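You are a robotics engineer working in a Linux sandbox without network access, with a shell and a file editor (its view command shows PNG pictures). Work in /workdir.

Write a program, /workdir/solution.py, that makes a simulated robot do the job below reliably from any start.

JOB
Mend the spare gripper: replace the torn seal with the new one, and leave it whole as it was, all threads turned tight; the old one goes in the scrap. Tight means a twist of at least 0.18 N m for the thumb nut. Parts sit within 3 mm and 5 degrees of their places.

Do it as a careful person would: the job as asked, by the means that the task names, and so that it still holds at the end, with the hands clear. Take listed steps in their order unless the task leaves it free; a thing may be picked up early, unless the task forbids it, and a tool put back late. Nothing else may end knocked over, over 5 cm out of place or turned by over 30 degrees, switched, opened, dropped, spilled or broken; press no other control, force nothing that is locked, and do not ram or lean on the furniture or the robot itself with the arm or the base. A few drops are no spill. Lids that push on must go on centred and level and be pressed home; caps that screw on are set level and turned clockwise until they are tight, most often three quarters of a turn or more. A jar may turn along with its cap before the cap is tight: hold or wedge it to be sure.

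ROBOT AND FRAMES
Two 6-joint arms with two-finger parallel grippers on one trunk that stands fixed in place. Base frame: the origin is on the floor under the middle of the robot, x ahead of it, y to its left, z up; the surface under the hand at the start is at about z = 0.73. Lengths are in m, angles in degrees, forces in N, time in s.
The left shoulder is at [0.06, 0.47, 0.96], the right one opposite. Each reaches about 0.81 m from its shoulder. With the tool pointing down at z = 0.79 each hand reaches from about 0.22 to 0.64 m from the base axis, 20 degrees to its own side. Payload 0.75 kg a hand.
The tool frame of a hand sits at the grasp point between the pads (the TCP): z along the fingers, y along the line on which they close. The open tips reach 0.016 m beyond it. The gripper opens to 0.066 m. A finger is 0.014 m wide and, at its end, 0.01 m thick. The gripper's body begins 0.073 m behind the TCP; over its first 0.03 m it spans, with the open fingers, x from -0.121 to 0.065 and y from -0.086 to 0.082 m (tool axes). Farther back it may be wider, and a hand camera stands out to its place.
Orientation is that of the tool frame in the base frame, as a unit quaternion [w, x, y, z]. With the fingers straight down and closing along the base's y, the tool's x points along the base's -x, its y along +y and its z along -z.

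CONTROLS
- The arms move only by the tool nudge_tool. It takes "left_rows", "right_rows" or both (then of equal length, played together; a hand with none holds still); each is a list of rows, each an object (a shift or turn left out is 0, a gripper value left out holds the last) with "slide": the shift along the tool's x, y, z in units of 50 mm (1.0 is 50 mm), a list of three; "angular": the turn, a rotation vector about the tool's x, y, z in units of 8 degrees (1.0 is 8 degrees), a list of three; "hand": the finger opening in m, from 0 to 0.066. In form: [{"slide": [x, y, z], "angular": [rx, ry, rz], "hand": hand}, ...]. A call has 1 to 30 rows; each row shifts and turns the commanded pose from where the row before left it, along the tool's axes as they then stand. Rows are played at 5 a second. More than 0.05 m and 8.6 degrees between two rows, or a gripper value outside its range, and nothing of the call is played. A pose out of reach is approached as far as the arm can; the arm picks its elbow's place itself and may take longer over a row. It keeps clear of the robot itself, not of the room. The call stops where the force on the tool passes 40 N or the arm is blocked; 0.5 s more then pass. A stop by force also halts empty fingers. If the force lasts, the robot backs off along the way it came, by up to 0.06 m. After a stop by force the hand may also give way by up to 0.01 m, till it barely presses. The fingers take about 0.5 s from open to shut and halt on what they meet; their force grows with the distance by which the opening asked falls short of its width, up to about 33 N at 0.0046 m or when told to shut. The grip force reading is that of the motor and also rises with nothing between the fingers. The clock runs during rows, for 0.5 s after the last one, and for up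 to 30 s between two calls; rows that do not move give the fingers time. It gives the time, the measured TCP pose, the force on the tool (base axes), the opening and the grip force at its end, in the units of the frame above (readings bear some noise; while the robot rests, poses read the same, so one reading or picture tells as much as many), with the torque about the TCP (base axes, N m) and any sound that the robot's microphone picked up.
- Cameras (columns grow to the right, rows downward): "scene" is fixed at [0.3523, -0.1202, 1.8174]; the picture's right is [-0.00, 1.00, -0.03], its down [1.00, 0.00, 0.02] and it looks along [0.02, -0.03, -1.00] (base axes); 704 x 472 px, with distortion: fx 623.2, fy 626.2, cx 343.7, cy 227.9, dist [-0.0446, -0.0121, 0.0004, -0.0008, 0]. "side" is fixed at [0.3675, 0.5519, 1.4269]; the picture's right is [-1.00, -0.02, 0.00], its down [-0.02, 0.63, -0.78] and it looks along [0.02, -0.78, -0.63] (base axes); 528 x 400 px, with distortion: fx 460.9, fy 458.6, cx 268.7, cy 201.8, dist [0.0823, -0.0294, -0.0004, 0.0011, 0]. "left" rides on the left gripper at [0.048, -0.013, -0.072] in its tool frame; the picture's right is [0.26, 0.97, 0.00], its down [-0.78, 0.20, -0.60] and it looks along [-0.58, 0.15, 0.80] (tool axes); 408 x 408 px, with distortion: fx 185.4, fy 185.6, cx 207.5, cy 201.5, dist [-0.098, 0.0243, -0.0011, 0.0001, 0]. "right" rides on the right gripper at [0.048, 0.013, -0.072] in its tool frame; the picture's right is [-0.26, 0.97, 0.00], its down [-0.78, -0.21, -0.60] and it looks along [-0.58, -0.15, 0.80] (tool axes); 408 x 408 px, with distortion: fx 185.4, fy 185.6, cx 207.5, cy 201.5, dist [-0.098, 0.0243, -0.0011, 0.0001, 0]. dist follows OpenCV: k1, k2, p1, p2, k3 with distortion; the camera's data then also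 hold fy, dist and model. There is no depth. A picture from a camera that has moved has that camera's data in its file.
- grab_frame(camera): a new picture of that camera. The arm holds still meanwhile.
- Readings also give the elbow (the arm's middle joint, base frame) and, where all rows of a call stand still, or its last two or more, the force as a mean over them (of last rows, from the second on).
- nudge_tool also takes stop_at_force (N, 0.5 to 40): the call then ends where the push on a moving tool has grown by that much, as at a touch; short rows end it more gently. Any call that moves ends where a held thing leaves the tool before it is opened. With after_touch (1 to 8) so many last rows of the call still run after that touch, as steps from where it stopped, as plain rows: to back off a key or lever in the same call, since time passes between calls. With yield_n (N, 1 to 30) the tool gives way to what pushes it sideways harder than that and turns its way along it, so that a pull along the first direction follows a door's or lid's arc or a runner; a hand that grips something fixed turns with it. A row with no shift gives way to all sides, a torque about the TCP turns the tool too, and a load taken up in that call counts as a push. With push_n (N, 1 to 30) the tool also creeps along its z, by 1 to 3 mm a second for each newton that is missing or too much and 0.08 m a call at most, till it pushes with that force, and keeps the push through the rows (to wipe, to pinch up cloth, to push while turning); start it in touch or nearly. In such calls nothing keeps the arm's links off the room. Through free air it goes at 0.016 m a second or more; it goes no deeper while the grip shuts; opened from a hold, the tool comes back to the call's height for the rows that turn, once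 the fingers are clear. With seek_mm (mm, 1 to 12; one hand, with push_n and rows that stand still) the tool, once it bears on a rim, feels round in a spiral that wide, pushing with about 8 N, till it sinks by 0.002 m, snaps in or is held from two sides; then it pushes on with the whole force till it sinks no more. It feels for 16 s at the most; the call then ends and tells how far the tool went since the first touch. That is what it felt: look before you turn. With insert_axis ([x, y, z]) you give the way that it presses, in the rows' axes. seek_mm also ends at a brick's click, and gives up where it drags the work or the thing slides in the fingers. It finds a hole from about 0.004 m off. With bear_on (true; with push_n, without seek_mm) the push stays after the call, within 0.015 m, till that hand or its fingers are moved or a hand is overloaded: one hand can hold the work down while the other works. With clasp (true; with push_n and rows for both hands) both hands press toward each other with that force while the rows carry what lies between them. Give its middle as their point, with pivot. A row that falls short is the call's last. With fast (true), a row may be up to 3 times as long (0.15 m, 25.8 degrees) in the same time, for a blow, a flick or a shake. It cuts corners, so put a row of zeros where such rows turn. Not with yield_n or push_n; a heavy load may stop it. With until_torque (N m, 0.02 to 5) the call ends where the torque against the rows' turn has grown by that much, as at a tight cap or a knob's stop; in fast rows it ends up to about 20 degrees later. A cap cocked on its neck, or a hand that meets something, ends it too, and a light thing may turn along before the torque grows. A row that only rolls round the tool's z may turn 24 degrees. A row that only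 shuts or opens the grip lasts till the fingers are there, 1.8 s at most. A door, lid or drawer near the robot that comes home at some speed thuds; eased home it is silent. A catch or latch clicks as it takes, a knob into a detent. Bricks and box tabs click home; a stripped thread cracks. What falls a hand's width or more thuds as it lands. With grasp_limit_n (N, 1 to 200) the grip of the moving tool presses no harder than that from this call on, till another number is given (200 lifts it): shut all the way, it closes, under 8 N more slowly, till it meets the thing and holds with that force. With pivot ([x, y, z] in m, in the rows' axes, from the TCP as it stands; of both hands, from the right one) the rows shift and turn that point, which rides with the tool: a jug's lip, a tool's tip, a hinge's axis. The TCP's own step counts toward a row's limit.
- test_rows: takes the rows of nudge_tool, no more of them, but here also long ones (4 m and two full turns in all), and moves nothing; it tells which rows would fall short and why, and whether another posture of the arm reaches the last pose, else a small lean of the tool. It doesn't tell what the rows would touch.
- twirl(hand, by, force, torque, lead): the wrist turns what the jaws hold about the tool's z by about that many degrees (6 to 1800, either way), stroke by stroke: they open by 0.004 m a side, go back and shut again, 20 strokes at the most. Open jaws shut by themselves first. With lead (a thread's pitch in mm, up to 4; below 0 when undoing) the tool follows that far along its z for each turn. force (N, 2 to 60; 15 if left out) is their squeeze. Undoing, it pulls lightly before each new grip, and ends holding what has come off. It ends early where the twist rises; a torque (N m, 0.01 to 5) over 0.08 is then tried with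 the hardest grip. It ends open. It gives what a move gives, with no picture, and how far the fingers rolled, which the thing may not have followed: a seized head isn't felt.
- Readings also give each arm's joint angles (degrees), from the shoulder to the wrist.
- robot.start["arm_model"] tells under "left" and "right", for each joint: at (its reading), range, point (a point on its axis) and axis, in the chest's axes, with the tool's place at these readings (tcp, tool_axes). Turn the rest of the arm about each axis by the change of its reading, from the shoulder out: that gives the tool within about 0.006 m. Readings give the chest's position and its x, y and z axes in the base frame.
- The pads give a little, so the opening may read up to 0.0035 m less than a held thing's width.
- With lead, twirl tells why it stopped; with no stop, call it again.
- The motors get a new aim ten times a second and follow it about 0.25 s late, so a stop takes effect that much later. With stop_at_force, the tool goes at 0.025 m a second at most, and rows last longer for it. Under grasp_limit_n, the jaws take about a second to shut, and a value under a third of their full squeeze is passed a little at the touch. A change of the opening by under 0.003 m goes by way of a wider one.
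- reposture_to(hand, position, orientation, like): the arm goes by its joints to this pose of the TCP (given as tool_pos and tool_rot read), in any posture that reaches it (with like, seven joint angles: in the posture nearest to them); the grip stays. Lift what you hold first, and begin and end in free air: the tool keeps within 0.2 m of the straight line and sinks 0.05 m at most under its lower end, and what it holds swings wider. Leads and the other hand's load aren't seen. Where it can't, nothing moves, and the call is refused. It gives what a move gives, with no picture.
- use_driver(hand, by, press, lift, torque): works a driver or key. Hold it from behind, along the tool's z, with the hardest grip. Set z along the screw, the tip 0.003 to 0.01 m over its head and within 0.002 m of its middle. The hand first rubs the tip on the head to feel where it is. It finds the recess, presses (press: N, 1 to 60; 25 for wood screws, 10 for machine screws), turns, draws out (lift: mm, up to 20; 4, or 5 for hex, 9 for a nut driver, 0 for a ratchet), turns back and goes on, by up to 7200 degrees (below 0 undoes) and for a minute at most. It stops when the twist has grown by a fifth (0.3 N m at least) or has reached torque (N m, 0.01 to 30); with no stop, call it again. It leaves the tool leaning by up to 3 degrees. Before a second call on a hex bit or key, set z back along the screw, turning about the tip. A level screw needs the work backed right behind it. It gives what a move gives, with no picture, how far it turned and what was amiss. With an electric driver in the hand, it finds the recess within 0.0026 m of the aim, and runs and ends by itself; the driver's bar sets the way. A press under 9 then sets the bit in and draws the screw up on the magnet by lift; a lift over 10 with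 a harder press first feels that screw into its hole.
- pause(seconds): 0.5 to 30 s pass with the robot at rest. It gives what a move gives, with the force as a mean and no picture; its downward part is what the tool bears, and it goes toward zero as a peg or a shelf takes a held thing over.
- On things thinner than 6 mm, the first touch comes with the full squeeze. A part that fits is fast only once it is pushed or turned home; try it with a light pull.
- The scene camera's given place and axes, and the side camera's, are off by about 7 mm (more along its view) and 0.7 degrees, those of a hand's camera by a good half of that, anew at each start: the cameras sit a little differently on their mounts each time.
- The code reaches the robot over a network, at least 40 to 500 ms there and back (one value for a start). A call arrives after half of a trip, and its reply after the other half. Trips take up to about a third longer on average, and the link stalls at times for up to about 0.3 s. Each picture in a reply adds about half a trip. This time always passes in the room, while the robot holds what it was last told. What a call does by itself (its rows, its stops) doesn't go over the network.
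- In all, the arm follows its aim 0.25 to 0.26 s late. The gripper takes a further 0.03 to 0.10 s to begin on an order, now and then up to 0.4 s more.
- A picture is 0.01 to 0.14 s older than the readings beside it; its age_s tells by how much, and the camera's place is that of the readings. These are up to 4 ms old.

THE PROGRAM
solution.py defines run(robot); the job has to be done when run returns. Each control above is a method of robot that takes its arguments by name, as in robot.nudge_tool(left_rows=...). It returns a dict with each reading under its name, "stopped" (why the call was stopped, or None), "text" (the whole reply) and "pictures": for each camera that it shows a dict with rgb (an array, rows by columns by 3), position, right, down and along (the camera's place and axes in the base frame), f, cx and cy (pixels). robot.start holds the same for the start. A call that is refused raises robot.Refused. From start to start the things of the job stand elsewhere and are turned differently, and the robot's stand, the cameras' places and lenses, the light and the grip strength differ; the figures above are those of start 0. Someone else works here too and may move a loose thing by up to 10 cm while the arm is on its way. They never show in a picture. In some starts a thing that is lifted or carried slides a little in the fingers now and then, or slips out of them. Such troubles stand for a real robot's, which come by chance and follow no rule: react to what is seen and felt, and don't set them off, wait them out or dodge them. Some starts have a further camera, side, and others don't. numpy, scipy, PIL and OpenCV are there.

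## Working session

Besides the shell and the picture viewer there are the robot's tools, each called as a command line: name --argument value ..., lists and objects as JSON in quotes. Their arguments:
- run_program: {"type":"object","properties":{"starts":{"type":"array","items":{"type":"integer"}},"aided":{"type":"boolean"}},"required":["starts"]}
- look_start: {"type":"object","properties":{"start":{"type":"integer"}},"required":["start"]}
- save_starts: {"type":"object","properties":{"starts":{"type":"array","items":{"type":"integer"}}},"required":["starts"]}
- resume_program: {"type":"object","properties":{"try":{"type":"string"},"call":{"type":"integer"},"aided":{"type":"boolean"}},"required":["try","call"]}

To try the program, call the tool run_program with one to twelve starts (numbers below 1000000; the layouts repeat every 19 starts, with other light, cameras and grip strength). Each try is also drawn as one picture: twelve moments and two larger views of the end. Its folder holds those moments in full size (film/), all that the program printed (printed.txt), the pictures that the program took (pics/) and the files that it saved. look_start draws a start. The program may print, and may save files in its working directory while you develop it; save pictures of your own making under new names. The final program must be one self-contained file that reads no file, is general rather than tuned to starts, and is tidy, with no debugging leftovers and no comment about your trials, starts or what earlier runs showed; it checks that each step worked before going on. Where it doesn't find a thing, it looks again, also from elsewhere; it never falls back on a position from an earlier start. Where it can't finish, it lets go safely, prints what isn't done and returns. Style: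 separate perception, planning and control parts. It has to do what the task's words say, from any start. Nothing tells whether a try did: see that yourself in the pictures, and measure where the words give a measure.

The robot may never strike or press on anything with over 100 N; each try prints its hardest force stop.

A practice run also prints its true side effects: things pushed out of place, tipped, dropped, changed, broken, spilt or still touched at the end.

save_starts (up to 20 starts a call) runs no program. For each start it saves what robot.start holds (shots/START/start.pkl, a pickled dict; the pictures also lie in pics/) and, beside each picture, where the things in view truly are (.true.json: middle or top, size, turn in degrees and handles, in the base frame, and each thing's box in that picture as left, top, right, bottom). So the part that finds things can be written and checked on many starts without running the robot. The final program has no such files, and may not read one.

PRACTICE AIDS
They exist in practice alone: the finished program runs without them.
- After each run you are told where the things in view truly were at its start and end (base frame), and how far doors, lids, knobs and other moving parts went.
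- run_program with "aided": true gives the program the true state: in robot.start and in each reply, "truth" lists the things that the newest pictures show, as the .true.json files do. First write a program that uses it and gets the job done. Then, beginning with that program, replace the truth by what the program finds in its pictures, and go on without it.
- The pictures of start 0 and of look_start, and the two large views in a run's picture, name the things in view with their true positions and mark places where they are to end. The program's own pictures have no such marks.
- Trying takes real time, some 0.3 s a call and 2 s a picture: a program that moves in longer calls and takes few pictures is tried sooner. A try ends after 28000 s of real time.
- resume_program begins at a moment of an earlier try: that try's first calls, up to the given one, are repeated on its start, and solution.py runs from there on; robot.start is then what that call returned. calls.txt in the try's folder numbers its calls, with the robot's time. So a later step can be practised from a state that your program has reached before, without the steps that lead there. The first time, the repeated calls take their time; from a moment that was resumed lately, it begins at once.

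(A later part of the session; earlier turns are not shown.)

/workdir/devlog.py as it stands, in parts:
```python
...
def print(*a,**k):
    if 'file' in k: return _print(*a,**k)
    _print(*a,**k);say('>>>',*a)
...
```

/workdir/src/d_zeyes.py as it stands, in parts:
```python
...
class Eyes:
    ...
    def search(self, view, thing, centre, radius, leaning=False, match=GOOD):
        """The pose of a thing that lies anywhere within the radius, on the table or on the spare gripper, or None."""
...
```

View /workdir/runs/040_start126/film.png

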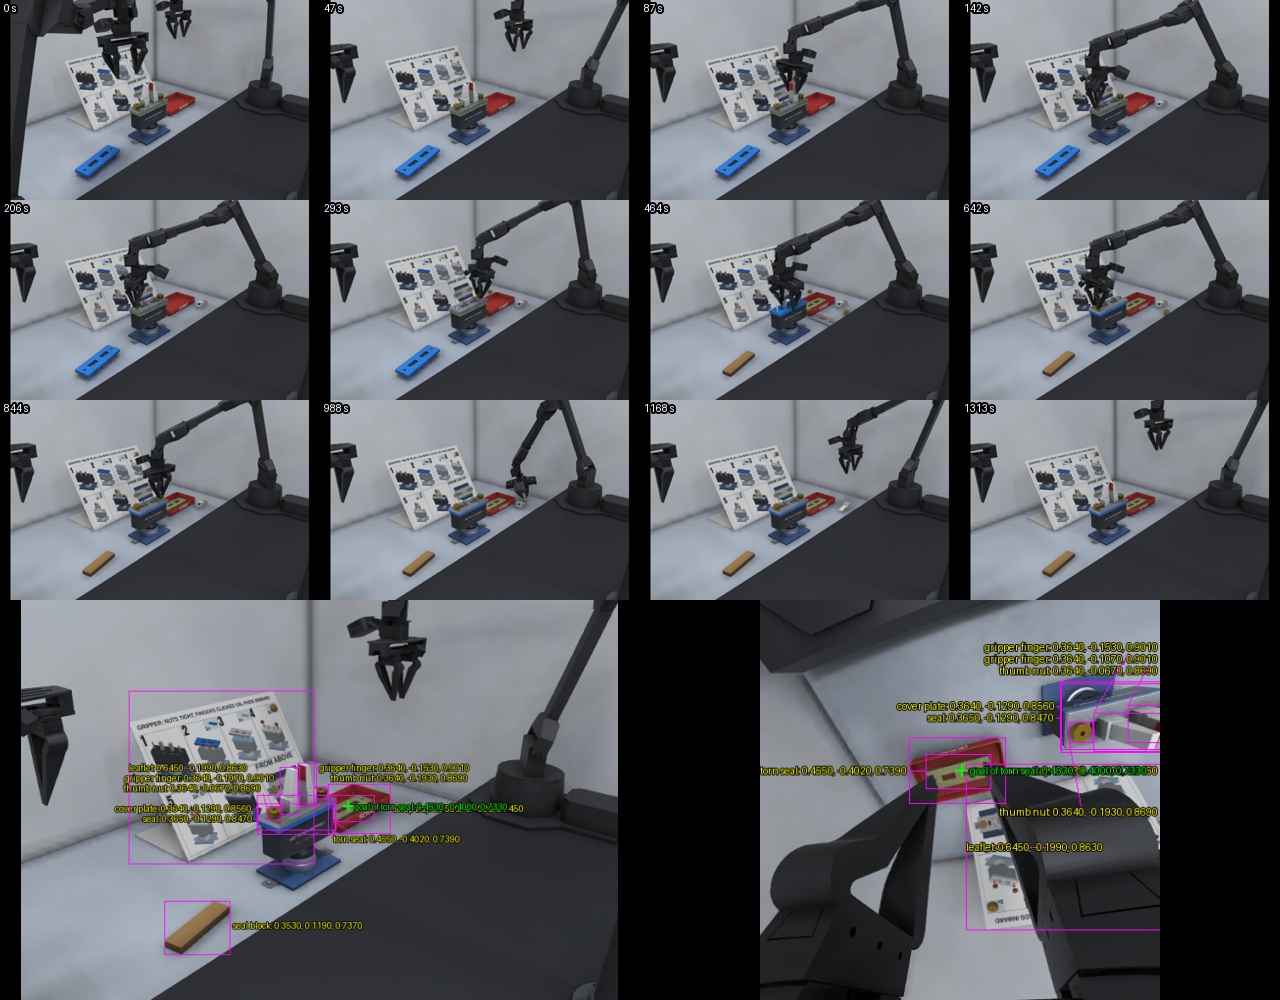

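View /workdir/runs/040_start132/film.png

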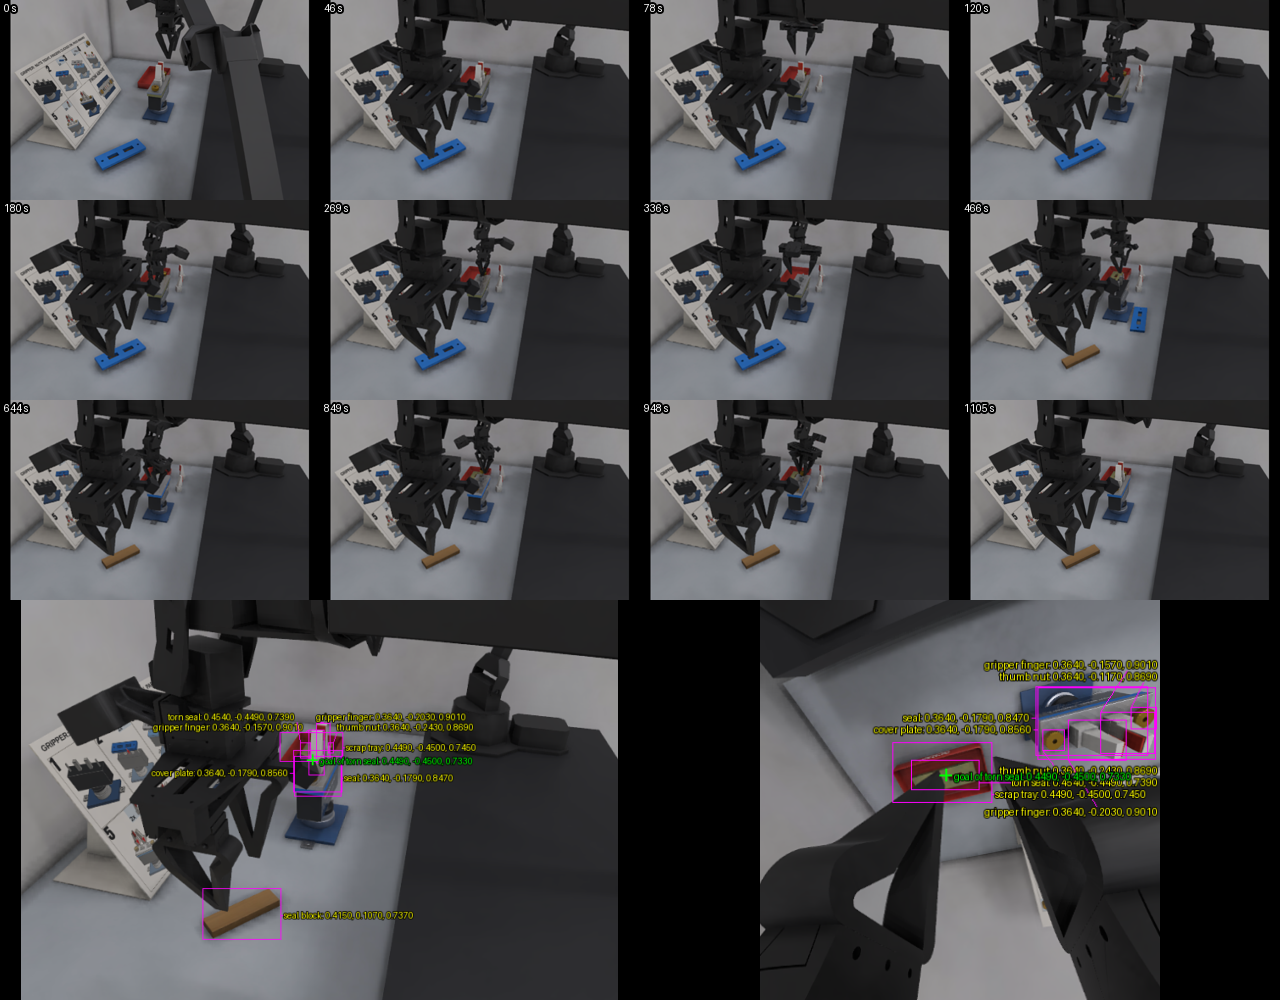

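```bash
cd /workdir; grep -n "NUT_THREAD" src/*.py | head; cat > t38.py <<'E'
import re,glob,sys
for d in sorted(glob.glob('runs/039_start*'))+sorted(glob.glob('runs/032_start*')):
    L=open(d+'/dev.txt').read().split('\n')
    out=[];tot=0;tw=[];idle=[];last=None
    for l in L:
        m=re.search(r'roll (-?\d+) q5 (-?\d+) twist (-?[\d.]+).* w ([\d.]+)',l)
        if not m: continue
        a,q,t,w=int(m[1]),int(m[2]),float(m[3]),float(m[4])
        n=int(l.split()[0])
        if last is not None and n-last>12 and tot:
            out.append((tot,tw,idle));tot=0;tw=[];idle=[];pq=None
        last=n
        if w>28:
            pq=q;continue
        if a>0:
            if a>=100 and a!=110 and a!=111 and a!=109: pq=-155
            tot+=q-pq;pq=q
            (tw if a<=3 else idle).append(t)
    if tot: out.append((tot,tw,idle))
    print(d[5:],' | '.join('%.2f turns, end twist %.2f (%d steps)'%(o[0]/360,max(o[1]) if o[1] else -1,len(o[1])) for o in out))
E
python3 t38.py; sed -n 175,215p runs/039_start116/dev.txt | cut -c1-170
```

```text
src/c_models.py:14:NUT_THREAD = 6.2 * 2 * np.pi
src/d_world.py:41:        self.turned = NUT_THREAD * (kind is NUT)
src/h_skills.py:241:            if nut.turned < -0.05 * NUT_THREAD:
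src/h_skills.py:260:                    if nut.turned < 0.7 * NUT_THREAD:
039_start112 6.09 turns, end twist 0.42 (4 steps) | 6.16 turns, end twist 0.33 (6 steps)
039_start113 6.14 turns, end twist 0.35 (3 steps) | 6.09 turns, end twist 0.36 (3 steps)
039_start114 6.28 turns, end twist 0.40 (8 steps) | 6.10 turns, end twist 0.37 (5 steps)
039_start115 6.07 turns, end twist 0.36 (3 steps) | 6.12 turns, end twist 0.36 (6 steps)
039_start116 5.47 turns, end twist 0.42 (5 steps) | 6.12 turns, end twist 0.35 (5 steps)
039_start117 6.09 turns, end twist 0.39 (5 steps) | 6.07 turns, end twist 0.37 (2 steps)
039_start118 6.17 turns, end twist 0.41 (8 steps) | 6.12 turns, end twist 0.40 (7 steps)
039_start119 6.13 turns, end twist 0.31 (8 steps) | 6.15 turns, end twist 0.41 (6 steps)
039_start120 6.09 turns, end twist 0.36 (8 steps) | 6.21 turns, end twist 0.38 (7 steps)
039_start121 6.13 turns, end twist 0.39 (5 steps) | 6.14 turns, end twist 0.35 (4 steps)
039_start122 6.14 turns, end twist 0.37 (12 steps) | 6.13 turns, end twist 0.41 (5 steps)
039_start123 6.13 turns, end twist 0.41 (11 steps) | 6.12 turns, end twist 0.37 (6 steps)
032_start100 6.12 turns, end twist 0.36 (6 steps) | 6.20 turns, end twist 0.35 (6 steps)
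032_start101 6.23 turns, end twist 0.33 (9 steps) | 6.16 turns, end twist 0.28 (8 steps)
032_start102 6.18 turns, end twist 0.32 (7 steps) | 6.19 turns, end twist 0.35 (9 steps)
032_start103 6.33 turns, end twist 0.36 (8 steps) | 6.09 turns, end twist 0.32 (7 steps)
032_start104 6.12 turns, end twist 0.33 (8 steps) | 6.14 turns, end twist 0.41 (7 steps)
032_start105 6.20 turns, end twist 0.30 (9 steps) | 6.09 turns, end twist 0.37 (4 steps)
032_start106 6.05 turns, end twist 0.36 (3 steps) | 6.10 turns, end twist 0.36 (5 steps)
032_start107 6.10 turns, end twist 0.36 (9 steps) | 6.12 turns, end twist 0.40 (4 steps)
032_start108 6.30 turns, end twist 0.41 (7 steps) | 6.14 turns, end twist 0.36 (6 steps)
032_start109 6.09 turns, end twist 0.37 (4 steps) | 6.24 turns, end twist 0.27 (6 steps)
032_start110 6.09 turns, end twist 0.40 (6 steps) | 6.14 turns, end twist 0.39 (5 steps)
032_start111 6.11 turns, end twist 0.34 (5 steps) | 6.16 turns, end twist 0.34 (9 steps)
 214  548   let go (355.1 -116.9 137.4 yaw 46 tilt 1) F [-0.3 -0.1  3. ]
 215  550   grip 34.5 tool (355.8 -117.5 153.5 yaw -44 lean 1) part  F [-0.6 -1.2  0.3] w 34.9
 217  553   stand p30 right True m0.69/n385 innov [0.2 0.8 -0.4 | -0.2 0.0 -0.1] 0.0s
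 217  553   locate p30 thumb nut (356.0 -116.7 135.2 yaw 0 tilt 0) m0.90/n52 [-0.4 -0.7 0.0 | 0.0 0.0 -0.8] 
 217  553  plan right final cost 0.02 from (356.3 -116.0 135.2 yaw 1 tilt 0) tool (356.3 -116.0 153.2 yaw -89 lean 0) to (356.3 -116.0 135.2 yaw 1 tilt 0) tool (356.3 -11
 218  557   went right (357.7 -115.4 197.9 yaw -89 lean 1) miss [1.38 0.6  0.71] F [3.3 2.3 0.3]
 219  557   stand p31 right True m0.68/n487 innov [0.0 0.8 0.8 | -0.2 0.1 -0.0] 0.0s
 219  557   locate p31 thumb nut (355.8 -116.5 135.2 yaw 0 tilt 0) m0.96/n53 [-0.4 -0.3 0.0 | 0.0 0.0 -0.8] 
 222  564   settle True 1 miss [0.4 0.9 0.6 | -0.0 0.4 0.3]
 225  570   grip 0.0 tool (358.9 -114.9 154.0 yaw -153 lean 0) part  F [-3.2 -3.2 -0.9] w 24.9
 226  579   roll 200 q5 44 twist 0.030 (353.8 -116.9 152.8 yaw 8 lean 1) F [-5.7 -6.2  2.8] w 24.0
 227  583   roll 111 q5 155 twist 0.031 (355.5 -115.1 152.8 yaw -103 lean 1) F [-3.5 -3.8 -0.8] w 24.0
 230  589   grip 0.0 tool (357.9 -115.5 152.9 yaw -153 lean 1) part  F [-0.6 -0.8  3.9] w 24.5
 231  599   roll 200 q5 44 twist 0.028 (353.2 -117.2 151.9 yaw 7 lean 2) F [-4.2 -5.2  6.2] w 24.5
 232  603   roll 111 q5 155 twist 0.011 (355.9 -114.5 151.6 yaw -103 lean 1) F [-2.7 -2.2  0.3] w 24.5
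 234  606   settle True 1 miss [0.5 1.2 0.3 | -0.4 -0.3 -0.1]
 236  611   grip 0.0 tool (358.3 -115.7 152.5 yaw -153 lean 1) part  F [-3.9 -3.5 -0.3] w 24.3
 237  618   roll 200 q5 44 twist 0.003 (352.2 -117.1 151.4 yaw 8 lean 2) F [-8.  -9.9  0.8] w 24.0
 238  622   roll 111 q5 155 twist 0.031 (356.0 -113.6 151.1 yaw -103 lean 1) F [-1.   0.4 -0.3] w 24.0
 240  625   settle True 1 miss [0.7 1.9 0.3 | -0.4 -0.3 0.2]
 242  630   grip 0.0 tool (358.7 -115.3 152.1 yaw -154 lean 0) part  F [-0.9 -1.   2. ] w 24.9
 243  639   roll 200 q5 45 twist 0.013 (352.5 -117.2 151.1 yaw 7 lean 2) F [-7.5 -8.2  5.5] w 24.8
 244  643   roll 110 q5 155 twist 0.086 (356.1 -113.8 150.9 yaw -103 lean 1) F [-0.3  0.3  0.5] w 24.8
 246  646   settle True 1 miss [1.2 1.1 -1.3 | 0.1 0.0 -0.3]
 248  651   grip 0.0 tool (358.6 -115.4 149.7 yaw -154 lean 1) part  F [ 0.8 -0.1  1.5] w 24.5
 249  660   roll 200 q5 45 twist 0.025 (352.1 -117.1 148.9 yaw 7 lean 2) F [-6.3 -7.4  1.5] w 23.9
 250  665   roll 110 q5 155 twist 0.017 (356.0 -113.4 148.5 yaw -104 lean 1) F [ 1.7  0.8 -0.4] w 24.0
 253  670   settle False 2 miss [-0.0 1.3 -1.5 | -0.3 -0.1 0.3]
 255  675   grip 0.0 tool (357.5 -115.8 148.6 yaw -154 lean 1) part  F [-1.5 -2.   0. ] w 24.9
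 256  683   roll 200 q5 45 twist -0.012 (353.4 -117.4 147.5 yaw 7 lean 1) F [-3.1 -3.8  5.9] w 24.8
 257  687   roll 110 q5 155 twist 0.006 (355.5 -115.0 147.4 yaw -103 lean 1) F [-3.1 -2.2  0.5] w 24.9
 260  694   grip 0.0 tool (358.6 -115.5 147.7 yaw -154 lean 1) part  F [-0.6 -1.3  0.3] w 24.1
 261  700   ! stopped in row 13 (right hand): the torque grew by the amount asked; the commanded pose is now the measured one None
 261  700   roll 200 q5 -58 twist -0.190 (357.0 -120.8 147.2 yaw 109 lean 1) F [-2.3 -0.8 -0.7] w 24.1
 262  701   roll 3 q5 -58 twist 0.209 (357.0 -120.8 147.2 yaw 109 lean 1) F [-2.4 -2.9  1.4] w 24.1
 263  702   roll 3 q5 -54 twist 0.124 (356.8 -120.8 147.2 yaw 105 lean 1) F [-0.9 -2.7  3.8] w 24.1
 264  703   roll 3 q5 -52 twist 0.221 (356.6 -120.8 147.2 yaw 103 lean 1) F [-2.1 -2.7  0.5] w 24.1
 265  704   roll 3 q5 -49 twist 0.279 (356.2 -120.5 147.0 yaw 100 lean 1) F [-1.7 -2.3  1.4] w 24.1
 266  705   roll 3 q5 -47 twist 0.417 (356.1 -120.5 147.0 yaw 98 lean 1) F [-2.8 -3.8  0.4] w 24.1
 269  710   stand p32 right True m0.88/n301 innov [-0.4 0.6 -0.6 | -0.1 0.2 0.3] 0.0s
 269  710 CHECKPOINT 09
```

```bash
cd /workdir; cat devlog.py; ls runs | tr '\n' ' '; echo; ls runs/039_start116; ls runs/039_start116/pics | head; find runs -name "*.true.json" | cut -d/ -f2 | sort | uniq -c
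```

```text
import pickle as _pickle, os as _os, time as _time, traceback as _tb
np.set_printoptions(precision=2,suppress=True,linewidth=190)
def fmt(t): return '[%s | %s]'%(' '.join('%.1f'%(x/MM) for x in t[:3]),' '.join('%.1f'%(x/DEG) for x in t[3:]))
def fp(T): return 'None' if T is None else '(%.1f %.1f %.1f yaw %.0f tilt %.0f)'%(T[0,3]/MM,T[1,3]/MM,(T[2,3]-TABLE)/MM,yaw_of(T)/DEG,tilt_of(T)/DEG)
def ft(T):
    l,y=lean_and_yaw(T);return '(%.1f %.1f %.1f yaw %.0f lean %.0f)'%(T[0,3]/MM,T[1,3]/MM,(T[2,3]-TABLE)/MM,y/DEG,np.linalg.norm(l)/DEG)
_KINDS=('PLATE','NEW_SEAL','TORN_SEAL','NUT','FINGER','TRAY')
def _dump(obj,path,robot):
    G=globals()
    class P(_pickle.Pickler):
        def persistent_id(p,o):
            if o is robot: return ('robot',)
            if isinstance(o,type) and G.get(o.__name__) is o and o.__module__==Logged.__module__: return ('cls',o.__name__)
            if isinstance(o,Kind): return ('cls',[k for k in _KINDS if G[k] is o][0])
    with open(path,'wb') as f: P(f).dump(obj)
def _load(path,robot):
    G=globals()
    class U(_pickle.Unpickler):
        def persistent_load(u,i): return robot if i[0]=='robot' else G[i[1]]
    return U(open(path,'rb')).load()
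class Logged:
    def __init__(s, robot):
        s._r = robot; s.start = robot.start; s.Refused = robot.Refused; s.log = [("start", {}, s._strip(robot.start))]; s.calls=0; s.truth=robot.start.get('truth',[]); s.time=0; s.pics=0
    @staticmethod
    def _strip(r):
        r = dict(r)
        r["pictures"] = {c: {k: v for k, v in p.items() if k != "rgb"} for c, p in (r.get("pictures") or {}).items()}
        return r
    def __getattr__(s, name):
        def call(**kw):
            s.calls+=1; r = getattr(s._r, name)(**kw); s.time=r.get('time',s.time)
            s.log.append((name, kw, s._strip(r)))
            if name=='grab_frame': s.truth=r.get('truth',[]); s.pics+=1; s.raw=r['pictures'][kw['camera']]
            if r.get('stopped') or r.get('heard'): say('  !',r.get('stopped'),r.get('heard'))
            return r
        return call
    def note(s, kind, **kw):
        s.log.append((kind, kw, {}))
    def save(s):
        _dump(s.log,"log.pkl",s)
    def checkpoint(s,name,obj):
        _dump((s.calls,obj),'ck_%s.pkl'%name,s); say('CHECKPOINT',name)
    def restore(s,path):
        s.calls,obj=_load(path,s)
        return obj
ROBOT=None
def say(*a):
    with open('dev.txt','a') as f: print('%4d %4.0f'%(ROBOT.calls,ROBOT.time) if ROBOT else '',*a,file=f)
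def _after(cls,name,f):
    old=getattr(cls,name)
    def new(self,*a,**k):
        t=_time.process_time();n=ROBOT.calls if ROBOT else 0
        r=old(self,*a,**k);f(self,r,a,k,_time.process_time()-t,(ROBOT.calls if ROBOT else 0)-n);return r
    setattr(cls,name,new)
def _before(cls,name,f):
    old=getattr(cls,name)
    def new(self,*a,**k): f(self,a,k);return old(self,*a,**k)
    setattr(cls,name,new)
_TRUE={'finger':'gripper finger','new seal':'seal','scrap tray':'scrap tray'}
def _true(thing,T):
    if not ROBOT or T is None: return ''
    c=apply(T,thing.kind.middle);ts=[t for t in ROBOT.truth if t['name']==_TRUE.get(thing.name,thing.name) and 'centre' in t]
    if not ts: return ''
    t=min(ts,key=lambda t:np.linalg.norm(c-t['centre']));return 'true-bel %s tilt %s'%((t['centre']-c)/MM,t.get('tilt'))
_last={}
_refit=refit
def refit(*a,**k):
    _last['fit']=f=_refit(*a,**k);_last.setdefault('all',[]).append(f);return f
def _fits():
    fs=[f for f in _last.pop('all',[]) if f]
    return ' '.join('m%.2f/n%.0f'%(f.match,f.count) for f in sorted(fs,key=lambda f:-f.score)[:3])
def _note(kind,view,**kw):
    if ROBOT: ROBOT.note(kind,pic=view.number,side=view.arm.side,q=view.q,mount=view.arm.mount,width=view.width_,camera=view.camera,**kw)
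def _view(s,r,a,k,dt,n): s.number=ROBOT.pics if ROBOT else 0;s.width_=s.arm.width;s.raw=a[1]
_after(View,'__init__',_view)
_sight=Eyes.sight_stand
def sight_stand(s,view,*a,**k):
    before=inv(s.bench.stand)@view.camera@inv(view.arm.mount);t=_time.process_time();r=_sight(s,view,*a,**k);f=_last.get('fit')
    seen=inv(f.T)@inv(view.arm.mount) if f else before
    say('  stand p%d'%view.number,view.arm.side,r,_fits(),'innov',fmt(np.r_[seen[:3,3]-before[:3,3],rotvec(seen[:3,:3]@before[:3,:3].T)]),'%.1fs'%(_time.process_time()-t))
    _note('stand',view,ok=r,fit=f,on={i:(t.seated,t.fast) for i,t in enumerate(s.bench.things)},stand=s.bench.stand,held=view.arm.held and (view.arm.held.thing.name,view.arm.held.T));return r
Eyes.sight_stand=sight_stand
def _loc(s,r,a,k,dt,n):
    say('  locate p%d'%a[0].number,a[1].name,fp(r),_fits(),fmt(gap(s.bench.where(a[1]),r)) if r is not None else 'expected '+fp(s.bench.where(a[1])),_true(a[1],r if r is not None else s.bench.where(a[1])))
    _note('locate',a[0],name=a[1].name,T=r,prior=s.bench.where(a[1]))
_after(Eyes,'locate',_loc)
def _search(s,r,a,k,dt,n):
    say('  search p%d'%a[0].number,a[1].name,a[4:],fp(r),_fits(),_true(a[1],r),'%.1fs'%dt);_note('search',a[0],name=a[1].name,T=r,centre=a[2],radius=a[3])
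_after(Eyes,'search',_search)
_hold=Eyes.check_hold
def check_hold(s,view):
    h=view.arm.held;T=h.T;r=_hold(s,view);say('  hold p%d'%view.number,r,_fits(),fmt(gap(T,h.T)),_true(h.thing,view.arm.tool@h.T));_note('hold',view,name=h.thing.name,T=h.T,prior=T);return r
Eyes.check_hold=check_hold
def _settle(s,r,a,k,dt,n):
    p=a[1] if len(a)>1 else np.zeros(3)
    if n or not r: say('  settle',r,n,'miss',fmt(np.r_[apply(s.tool,p)-apply(a[0],p),rotvec(s.tool[:3,:3]@a[0][:3,:3].T)]))
_after(Arm,'settle',_settle)
def _state(tag):
    def f(s,r,a,k,dt,n): say('  '+tag,'%.1f'%(a[0]/MM),'tool',ft(s.tool),'part',fp(s.tool@s.held.T) if s.held else '','F',s.force,'w %.1f'%(s.width/MM))
    return f
for _n in ('sink','stir','grip'): _after(Arm,_n,_state(_n))
_after(Arm,'roll',lambda s,r,a,k,dt,n:say('  roll %.0f'%(a[0]/DEG),'q5 %.0f'%(s.q[5]/DEG),'twist %.3f'%s.twist,ft(s.tool),'F',s.force,'w %.1f'%(s.width/MM)) if s.width<.03 else 0)
_after(Hands,'cross',lambda s,r,a,k,dt,n:say('  went',a[0].side,ft(a[0].tool),'miss',(a[0].tool[:3,3]-a[1][:3,3])/MM,'F',a[0].force))
_before(Hands,'let_go',lambda s,a,k:say('  let go',fp(a[0].tool@a[0].held.T),'F',a[0].force))
_before(Job,'bring',lambda s,a,k:(ROBOT.checkpoint('%02d'%(12-len(s.steps)),s),say('BRING',a[0].name,a[1])))
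_plan_move=plan_move
def plan_move(*a):
    t=_time.process_time();p=_plan_move(*a)
    say(' plan',*((p.arm.side,'final' if p.final else '','cost %.2f'%p.cost,'from',fp(p.place),'tool',ft(p.tool),'to',fp(p.goal),'tool',ft(p.goal@inv(p.hold.T))) if p else ('NONE',)),'%.1fs'%(_time.process_time()-t));return p
_plan_push=plan_push
def plan_push(*a):
    t=_time.process_time();p=_plan_push(*a)
    say(' push',*((p[0].arm.side,'rake' if p[0].rake else 'jaws',fp(a[0].where(a[2])),ft(p[1]),ft(p[2])) if p else ('NONE',)),'%.1fs'%(_time.process_time()-t));return p
_mend=Job.mend
def mend(s):
    try: _mend(s)
    except (Trouble,Missing): raise
    except Exception: say('>>> CRASH',_tb.format_exc());raise
Job.mend=mend
_run=run
_print=print
def print(*a,**k):
    if 'file' in k: return _print(*a,**k)
    _print(*a,**k);say('>>>',*a)
def main(robot): _run(robot)
def resume(robot,path):
    job=robot.restore(path)
    for arm in job.arms: arm.reply=robot.start
    Job.__init__=lambda s,robot:s.__dict__.update(job.__dict__)
    Job.survey=lambda s:0
    _run(robot)
def run(robot):
    global ROBOT
    ROBOT=robot=Logged(robot)
    try: main(robot)
    except Exception: print(_tb.format_exc())
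    finally: robot.save();say('END',robot.pics,'pictures')
002_start7 003_start0 003_start7 004_start0 005_start0 006_start0 007_start0 008_start0 009_start0 010_start0 011_start0 012_start0 013_start0 014_start7 015_start0 015_start1 015_start10 015_start11 015_start12 015_start15 015_start17 015_start18 015_start2 015_start3 015_start5 015_start8 016_start7 017_start7 018_start7 019_start7 020_start7 021_start0 021_start10 021_start12 021_start8 022_start0 022_start1 022_start11 022_start13 022_start14 022_start17 022_start2 022_start3 022_start4 022_start5 022_start6 022_start9 023_start10 023_start12 023_start15 023_start16 023_start18 023_start21 023_start23 023_start32 023_start36 023_start7 023_start8 023_start9 024_start10 024_start12 024_start13 024_start16 024_start19 024_start24 024_start26 024_start37 025_start38 025_start39 025_start40 025_start41 025_start42 025_start43 025_start44 025_start46 026_start42 027_start26 028_start26 029_start26 030_start26 031_start19 032_start100 032_start101 032_start102 032_start103 032_start104 032_start105 032_start106 032_start107 032_start108 032_start109 032_start110 032_start111 033_start1 033_start10 033_start13 033_start15 033_start17 033_start3 033_start5 033_start8 034_start20 034_start22 034_start25 034_start27 034_start28 034_start30 034_start33 034_start55 035_start22 036_start103 037_start103 038_start103 039_start112 039_start113 039_start114 039_start115 039_start116 039_start117 039_start118 039_start119 039_start120 039_start121 039_start122 039_start123 040_start124 040_start125 040_start126 040_start127 040_start128 040_start129 040_start130 040_start131 040_start132 040_start133 040_start134 040_start135 
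calls.txt
ck_00.pkl
ck_01.pkl
ck_02.pkl
ck_03.pkl
ck_04.pkl
ck_05.pkl
ck_06.pkl
ck_07.pkl
ck_08.pkl
ck_09.pkl
ck_10.pkl
ck_11.pkl
dev.txt
film
film.png
log.pkl
pics
printed.txt
solution.py
000_left.json
000_left.png
000_right.json
000_right.png
000_scene.json
000_scene.png
000_side.json
000_side.png
002_right.json
002_right.png
```

```bash
cd /workdir; sed -n 125,176p runs/039_start116/dev.txt | cut -c1-190; sed -n 215,236p runs/039_start116/dev.txt | cut -c1-190; sed -n 266,275p runs/039_start116/dev.txt | cut -c1-190; sed -n 1,60p src/c_models.py
```

```text
 163  417  plan right final cost 0.06 from (364.6 39.3 13.1 yaw 4 tilt 0) tool (364.7 38.1 20.0 yaw 94 lean 10) to (356.9 -178.9 111.1 yaw 1 tilt 0) tool (357.0 -180.1 118.0 yaw 91 lean 10) 
 164  424   went right (363.9 28.1 80.7 yaw 94 lean 10) miss [-1.54  0.75 -0.6 ] F [ 5.4  6.9 -0.8]
 165  424   locate p22 new seal (365.7 37.5 14.3 yaw 4 tilt 2) m0.79/n340 [1.0 -1.9 1.2 | -0.6 1.9 -0.3] 
 168  431   grip 0.0 tool (367.0 36.6 22.3 yaw 93 lean 10) part  F [ 0.5 -0.7 -0.2] w 53.0
 169  436   went right (356.1 -182.1 173.8 yaw 91 lean 10) miss [-0.88 -2.14 -4.12] F [ 1.1  0.9 -2.1]
 170  436   hold p23 True m0.81/n296 [0.2 1.5 0.1 | 0.7 -0.8 0.2] 
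 170  436   stand p23 right False  innov [0.0 0.0 0.0 | 0.0 0.0 0.0] 0.0s
 172  441   settle True 1 miss [-0.3 0.0 0.9 | -0.2 0.1 0.0]
 173  443   sink 8.4 tool (356.4 -181.4 153.7 yaw 91 lean 9) part (356.4 -179.0 145.7 yaw 1 tilt 1) F [-1.6 -1.3  0.5] w 53.0
 174  449   stir 2.8 tool (356.3 -180.6 150.0 yaw 91 lean 9) part (356.3 -178.2 142.0 yaw 1 tilt 1) F [-0.7 -0.2 -2.7] w 53.0
 175  451   settle True 1 miss [0.6 0.2 -1.4 | -0.8 0.3 0.0]
 176  453   sink 6.1 tool (357.6 -181.0 148.1 yaw 91 lean 9) part (357.6 -178.6 140.1 yaw 1 tilt 1) F [-1.3 -2.  -0.9] w 53.0
 177  458   stir 3.5 tool (356.0 -181.5 143.8 yaw 90 lean 8) part (355.9 -179.2 135.8 yaw 1 tilt 2) F [-0.9 -1.2 -3.3] w 53.0
 178  462   let go (358.1 -177.9 111.9 yaw 1 tilt 0) F [-5.1 -4.2  6.5]
 179  463   grip 64.0 tool (359.6 -179.1 119.8 yaw 91 lean 10) part  F [-1.  -1.1  1. ] w 64.2
 181  466   stand p24 right True m0.86/n432 innov [-1.5 -0.3 0.4 | -0.2 -0.2 0.1] 0.1s
 181  466   locate p24 new seal (357.2 -179.0 111.5 yaw 1 tilt 0) m0.88/n300 [-0.0 0.1 1.1 | 0.0 0.0 -0.1] 
 181  466 CHECKPOINT 07
 181  466 BRING cover plate seat
 181  466  plan right final cost 0.17 from (312.3 -369.9 -1.5 yaw -14 tilt 0) tool (312.3 -369.9 15.0 yaw -104 lean 0) to (357.3 -179.1 120.5 yaw 1 tilt 0) tool (357.3 -179.1 137.0 yaw -89 l
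 183  475   went right (311.0 -369.0 54.2 yaw -104 lean 0) miss [-1.29  0.95  0.74] F [ 0.  -0.5 -2.5]
 184  475   search p25 scrap tray () None m0.92/n26 m0.92/n26 m0.73/n22  0.1s
 184  475   locate p25 cover plate (311.6 -370.0 0.0 yaw -14 tilt 0) m0.99/n337 [-0.7 -0.2 0.3 | 0.0 0.0 0.1] 
 186  480   settle True 1 miss [0.2 1.1 -0.7 | 0.4 0.4 -1.2]
 188  484   grip 0.0 tool (312.2 -369.5 16.9 yaw -104 lean 0) part  F [ 0.6  0.1 -0.4] w 55.5
 189  488   went right (356.6 -178.1 187.9 yaw -89 lean 0) miss [-0.69  0.44  1.75] F [-0.2 -0.1 -2.6]
 190  488   hold p26 True m0.88/n305 [-0.1 -0.5 0.5 | 0.0 -0.1 -0.0] 
 190  488   stand p26 right False m0.98/n51 innov [-0.8 -0.0 -0.1 | 0.1 0.1 -0.5] 0.0s
 192  494   sink 6.7 tool (357.6 -178.3 159.1 yaw -89 lean 0) part (357.4 -179.4 142.7 yaw 1 tilt 0) F [ 0.3  1.  -4. ] w 55.5
 195  499   settle False 3 miss [0.1 0.7 -1.5 | -0.3 0.2 0.1]
 196  501   sink 6.0 tool (357.7 -178.3 156.9 yaw -89 lean 0) part (357.6 -179.4 140.5 yaw 1 tilt 0) F [-2.8 -3.6  1.9] w 55.5
 197  507   stir 4.5 tool (356.9 -178.4 150.8 yaw -89 lean 1) part (356.5 -179.6 134.5 yaw 1 tilt 1) F [ 1.9  2.  -1.6] w 55.5
 198  509   let go (357.2 -179.4 121.5 yaw 1 tilt 0) F [-4.3 -2.8  6. ]
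 199  511   grip 65.6 tool (359.1 -176.3 137.5 yaw -89 lean 1) part  F [1.2 0.9 1.4] w 65.9
 201  513   stand p27 right True m0.79/n451 innov [-0.5 -0.5 -0.6 | 0.2 -0.3 0.2] 0.0s
 201  513   locate p27 cover plate (357.5 -178.9 120.3 yaw 1 tilt 0) m0.83/n318 [0.0 0.1 0.0 | 0.0 0.0 -0.1] 
 201  513 CHECKPOINT 08
 201  513 BRING thumb nut seat
 201  513  plan right final cost 0.02 from (581.4 -470.3 -1.7 yaw 0 tilt 0) tool (581.4 -470.3 16.3 yaw -90 lean 0) to (356.5 -115.9 135.5 yaw 46 tilt 0) tool (356.5 -115.9 153.5 yaw -44 lea
 202  519   went right (580.6 -469.4 61.2 yaw -90 lean 0) miss [-0.83  0.91  0.99] F [ 3.3 -0.8 -0.3]
 203  519   search p28 scrap tray () None m1.00/n43 m1.00/n41 m0.96/n28  0.1s
 203  519   locate p28 thumb nut (580.8 -470.9 -1.7 yaw 0 tilt 0) m0.90/n53 m0.57/n72 [-0.6 -0.6 0.0 | 0.0 0.0 -0.1] 
 206  526   settle True 1 miss [0.5 -0.1 1.1 | 0.0 0.4 -0.2]
 207  528   grip 0.0 tool (581.4 -471.0 17.6 yaw -90 lean 0) part  F [-5.6  0.6  0.5] w 25.0
 208  534   went right (357.5 -117.8 182.8 yaw -44 lean 0) miss [ 0.99 -1.74  0.74] F [-3.6 -3.4 -1.5]
 209  534   hold p29 True m0.93/n45 [0.3 0.6 3.3 | 0.0 0.0 0.0] 
 209  534   stand p29 right True m0.82/n243 innov [-0.5 -0.7 0.8 | 0.6 -0.0 -0.0] 0.1s
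 212  540   settle True 2 miss [-0.3 -0.4 -0.8 | -0.1 0.4 -0.3]
 213  543   sink 6.7 tool (357.1 -116.1 158.7 yaw -45 lean 0) part (356.8 -115.3 142.6 yaw 45 tilt 0) F [-2.6 -2.4 -0.6] w 25.0
 214  548   stir 6.8 tool (355.7 -117.6 153.4 yaw -44 lean 1) part (355.1 -116.9 137.4 yaw 46 tilt 1) F [-0.3 -0.1  3. ] w 25.0
 214  548   let go (355.1 -116.9 137.4 yaw 46 tilt 1) F [-0.3 -0.1  3. ]
 215  550   grip 34.5 tool (355.8 -117.5 153.5 yaw -44 lean 1) part  F [-0.6 -1.2  0.3] w 34.9
 269  710 CHECKPOINT 09
 269  710 BRING thumb nut seat
 269  710  plan right final cost 0.07 from (332.2 -490.3 -1.9 yaw -0 tilt 0) tool (332.2 -490.3 16.1 yaw 45 lean 0) to (357.9 -242.1 135.3 yaw -179 tilt 0) tool (357.9 -242.1 153.3 yaw 91 le
 270  715   went right (339.4 -491.0 57.1 yaw 46 lean 1) miss [ 7.22 -0.74 -3.  ] F [-2.1  0.5 -0.5]
 271  715   search p33 scrap tray () (467.7 -441.7 -2.4 yaw 1 tilt 0) m1.00/n85 m1.00/n85 m1.00/n85  0.2s
 271  715   locate p33 thumb nut (332.6 -490.2 -1.9 yaw 0 tilt 0) m0.87/n52 m0.55/n71 [0.4 0.1 0.0 | 0.0 0.0 0.0] 
 274  722   grip 0.0 tool (332.3 -489.2 16.6 yaw 45 lean 0) part  F [-0.3  1.2  0.3] w 24.9
 275  727   went right (356.5 -241.6 181.4 yaw 91 lean 0) miss [-1.41  0.05  0.3 ] F [-2.5 -0.6 -1. ]
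 276  727   hold p34 True m0.91/n46 [0.1 1.0 3.4 | 0.0 0.0 0.0] 
 276  727   stand p34 right True m0.85/n321 innov [1.1 0.9 -0.1 | -0.5 0.3 0.3] 0.1s
 280  735   settle True 3 miss [0.0 -0.3 0.2 | -0.2 0.3 0.1]
 281  737   sink 7.7 tool (357.3 -240.7 152.3 yaw 91 lean 1) part (357.0 -242.3 137.2 yaw -179 tilt 1) F [-1.8 -1.2 -1.2] w 24.9
 281  737   let go (357.0 -242.3 137.2 yaw -179 tilt 1) F [-1.8 -1.2 -1.2]
 282  738   grip 34.5 tool (357.0 -240.8 152.4 yaw 91 lean 1) part  F [-1.9 -1.1 -1.2] w 34.8
 284  741   stand p35 right True m0.85/n485 innov [0.1 0.2 -0.6 | -0.0 0.0 -0.0] 0.1s
 284  741   locate p35 thumb nut (357.6 -241.8 135.7 yaw 0 tilt 0) m0.88/n52 [0.5 0.4 0.0 | 0.0 0.0 -0.7] 
 284  741  plan right final cost 0.05 from (357.2 -242.2 135.7 yaw 1 tilt 0) tool (357.2 -242.2 153.7 yaw -44 lean 0) to (357.2 -242.2 135.7 yaw 46 tilt 0) tool (357.2 -242.2 153.7 yaw -44 l
 285  748   went right (357.5 -241.6 198.1 yaw -44 lean 0) miss [0.35 0.62 0.4 ] F [-1.1 -0.8 -2. ]
 286  748   stand p36 right True m0.90/n355 innov [0.2 -0.1 0.1 | 0.1 -0.1 0.2] 0.0s
 286  748   locate p36 thumb nut (357.6 -242.5 135.7 yaw 0 tilt 0) m0.90/n52 [0.3 -0.4 0.0 | 0.0 0.0 -0.7] 
 289  755   settle True 1 miss [0.4 0.3 0.7 | -0.3 -0.1 -0.4]
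 292  761   grip 0.0 tool (358.2 -242.2 155.0 yaw -166 lean 0) part  F [-0.5 -0.5 -0.1] w 24.7
 337  895   stand p37 right True m0.68/n488 innov [-0.5 0.0 -0.1 | -0.1 -0.1 0.4] 0.1s
 337  895 CHECKPOINT 10
 337  895 BRING finger seat
 337  895  plan right final cost 0.03 from (491.4 -268.6 -1.6 yaw 2 tilt 0) tool (491.5 -271.6 51.4 yaw 92 lean 0) to (356.2 -155.2 130.4 yaw 1 tilt 0) tool (356.2 -158.2 183.4 yaw 91 lean 0
 338  900   went right (492.8 -267.5 121.9 yaw 93 lean 0) miss [1.27 4.17 0.42] F [-1.2  0.4 -1. ]
 339  900   search p38 scrap tray () None   0.0s
 339  900   locate p38 finger (491.3 -268.0 -1.6 yaw 1 tilt 0) m0.83/n137 [-0.1 0.6 0.0 | 0.0 0.0 -0.6] 
 342  907   settle True 1 miss [1.2 0.7 0.1 | 0.2 -0.6 0.2]
 343  908   grip 0.0 tool (492.4 -270.5 51.5 yaw 91 lean 1) part  F [ 0.3  0.2 -0.1] w 19.2
 344  913   went right (355.0 -158.5 220.8 yaw 91 lean 0) miss [-1.18 -0.79 -1.54] F [ 2.1  2.6 -0.2]


# ----------------------------------------------------------------------------
# Perception: what the things look like
# ----------------------------------------------------------------------------
# Every thing has its frame in the middle of its underside, with its length along y.

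BODY_TOP, SEAL_THICK, PLATE_THICK = 112 * MM, 10 * MM, 9 * MM
PLATE_TOP = BODY_TOP + SEAL_THICK + PLATE_THICK
BODY_UNDER = 52.7 * MM
STUD_Y, STUD_RADIUS, STUD_TOP = 63 * MM, 2.9 * MM, 142.5 * MM
POST_Y, POST_HALF, POST_TOP = 24 * MM, 5.9 * MM, 148.8 * MM
NUT_RADIUS, NUT_HIGH, NUT_NECK, NUT_COLLAR, NUT_TRAVEL = 12.15 * MM, 16 * MM, 7 * MM, 4 * MM, 6.2 * MM
NUT_THREAD = 6.2 * 2 * np.pi
FINGER_SOCKET, FINGER_HIGH = 26.2 * MM, 78.5 * MM
BLOCK_HIGH, TRAY_FLOOR = 14 * MM, 3.5 * MM
TABLE = 0.73
TIP_REACH = 16 * MM
OPEN = 0.066


def jaws_shape(width):
    """The robot's own fingers in the tool's frame, with the edges that the hand's camera sees."""
    shape = Shape()
    for side in (1, -1):
        def at(x, y, z):
            return mm(x, side * y, z) + (0, side * width / 2, 0)
        near, far, inner, back = at(8.6, 0, 15.6), at(-1.7, 0, 15.6), at(-23.1, 5.75, -45), at(14.3, 14.6, -15)
        facing = (0.5, 0, -1)
        shape.line(near, far, facing, facing, outward=(0, -side, 0), look=DARK, pitch=1 * MM)
        shape.line(far, inner, facing, facing, outward=(0, -side, 0), look=DARK, pitch=1.5 * MM)
        shape.line(near, back, facing, facing, outward=(1, 0, 0), look=DARK, pitch=1.5 * MM)
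        shape.solid([near, far, inner, at(-28, 7, -60), at(18, 24, -33), at(20, 7, -60), at(22, 36, -50),
                     at(-20, 36, -50), at(22, 30, -68), at(-28, 30, -68)])
    return shape.done()


def finger_shape():
    shape = Shape()
    shape.block(mm(-12.9, -12), mm(12.9, 12), 0, FINGER_SOCKET)
    shape.block(mm(-10, -12.2), mm(10, 7.8), FINGER_SOCKET, FINGER_HIGH, top=(mm(-10, -12.2), mm(10, -4.2)), edges="ts")
    shape.block(mm(-8.6, -14.9), mm(8.6, -12.2), 50.2 * MM, 78.1 * MM, look=RED, outline_only=True, pitch=1.5 * MM)
    return shape.done()


def nut_shape():
    shape = Shape()
    for height, up in ((NUT_HIGH, 1), (NUT_COLLAR, -1)):
        shape.circle((0, 0, height), NUT_RADIUS, up, look=YELLOW, outline_only=True)
    for height, up, bore in ((NUT_HIGH, 1, 3.1 * MM), (0, -1, 3.5 * MM)):
        shape.circle((0, 0, height), bore, up, hole=True, look=NAVY, count=12)
    for angle in np.arange(16) * np.pi / 8:
        ridge, before, after = (rot((0, 0, angle + part * np.pi / 16))[:, 0] for part in (0, -1, 1))
        shape.line(NUT_RADIUS * ridge + (0, 0, NUT_COLLAR), NUT_RADIUS * ridge + (0, 0, NUT_HIGH), before, after,
                   look=YELLOW, outline_only=True)
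    shape.circle((0, 0, 0), NUT_NECK, -1, count=20)
    shape.cylinder((0, 0), NUT_RADIUS, NUT_COLLAR, NUT_HIGH)
    shape.cylinder((0, 0), NUT_NECK, 0, NUT_COLLAR)
    return shape.done()
```

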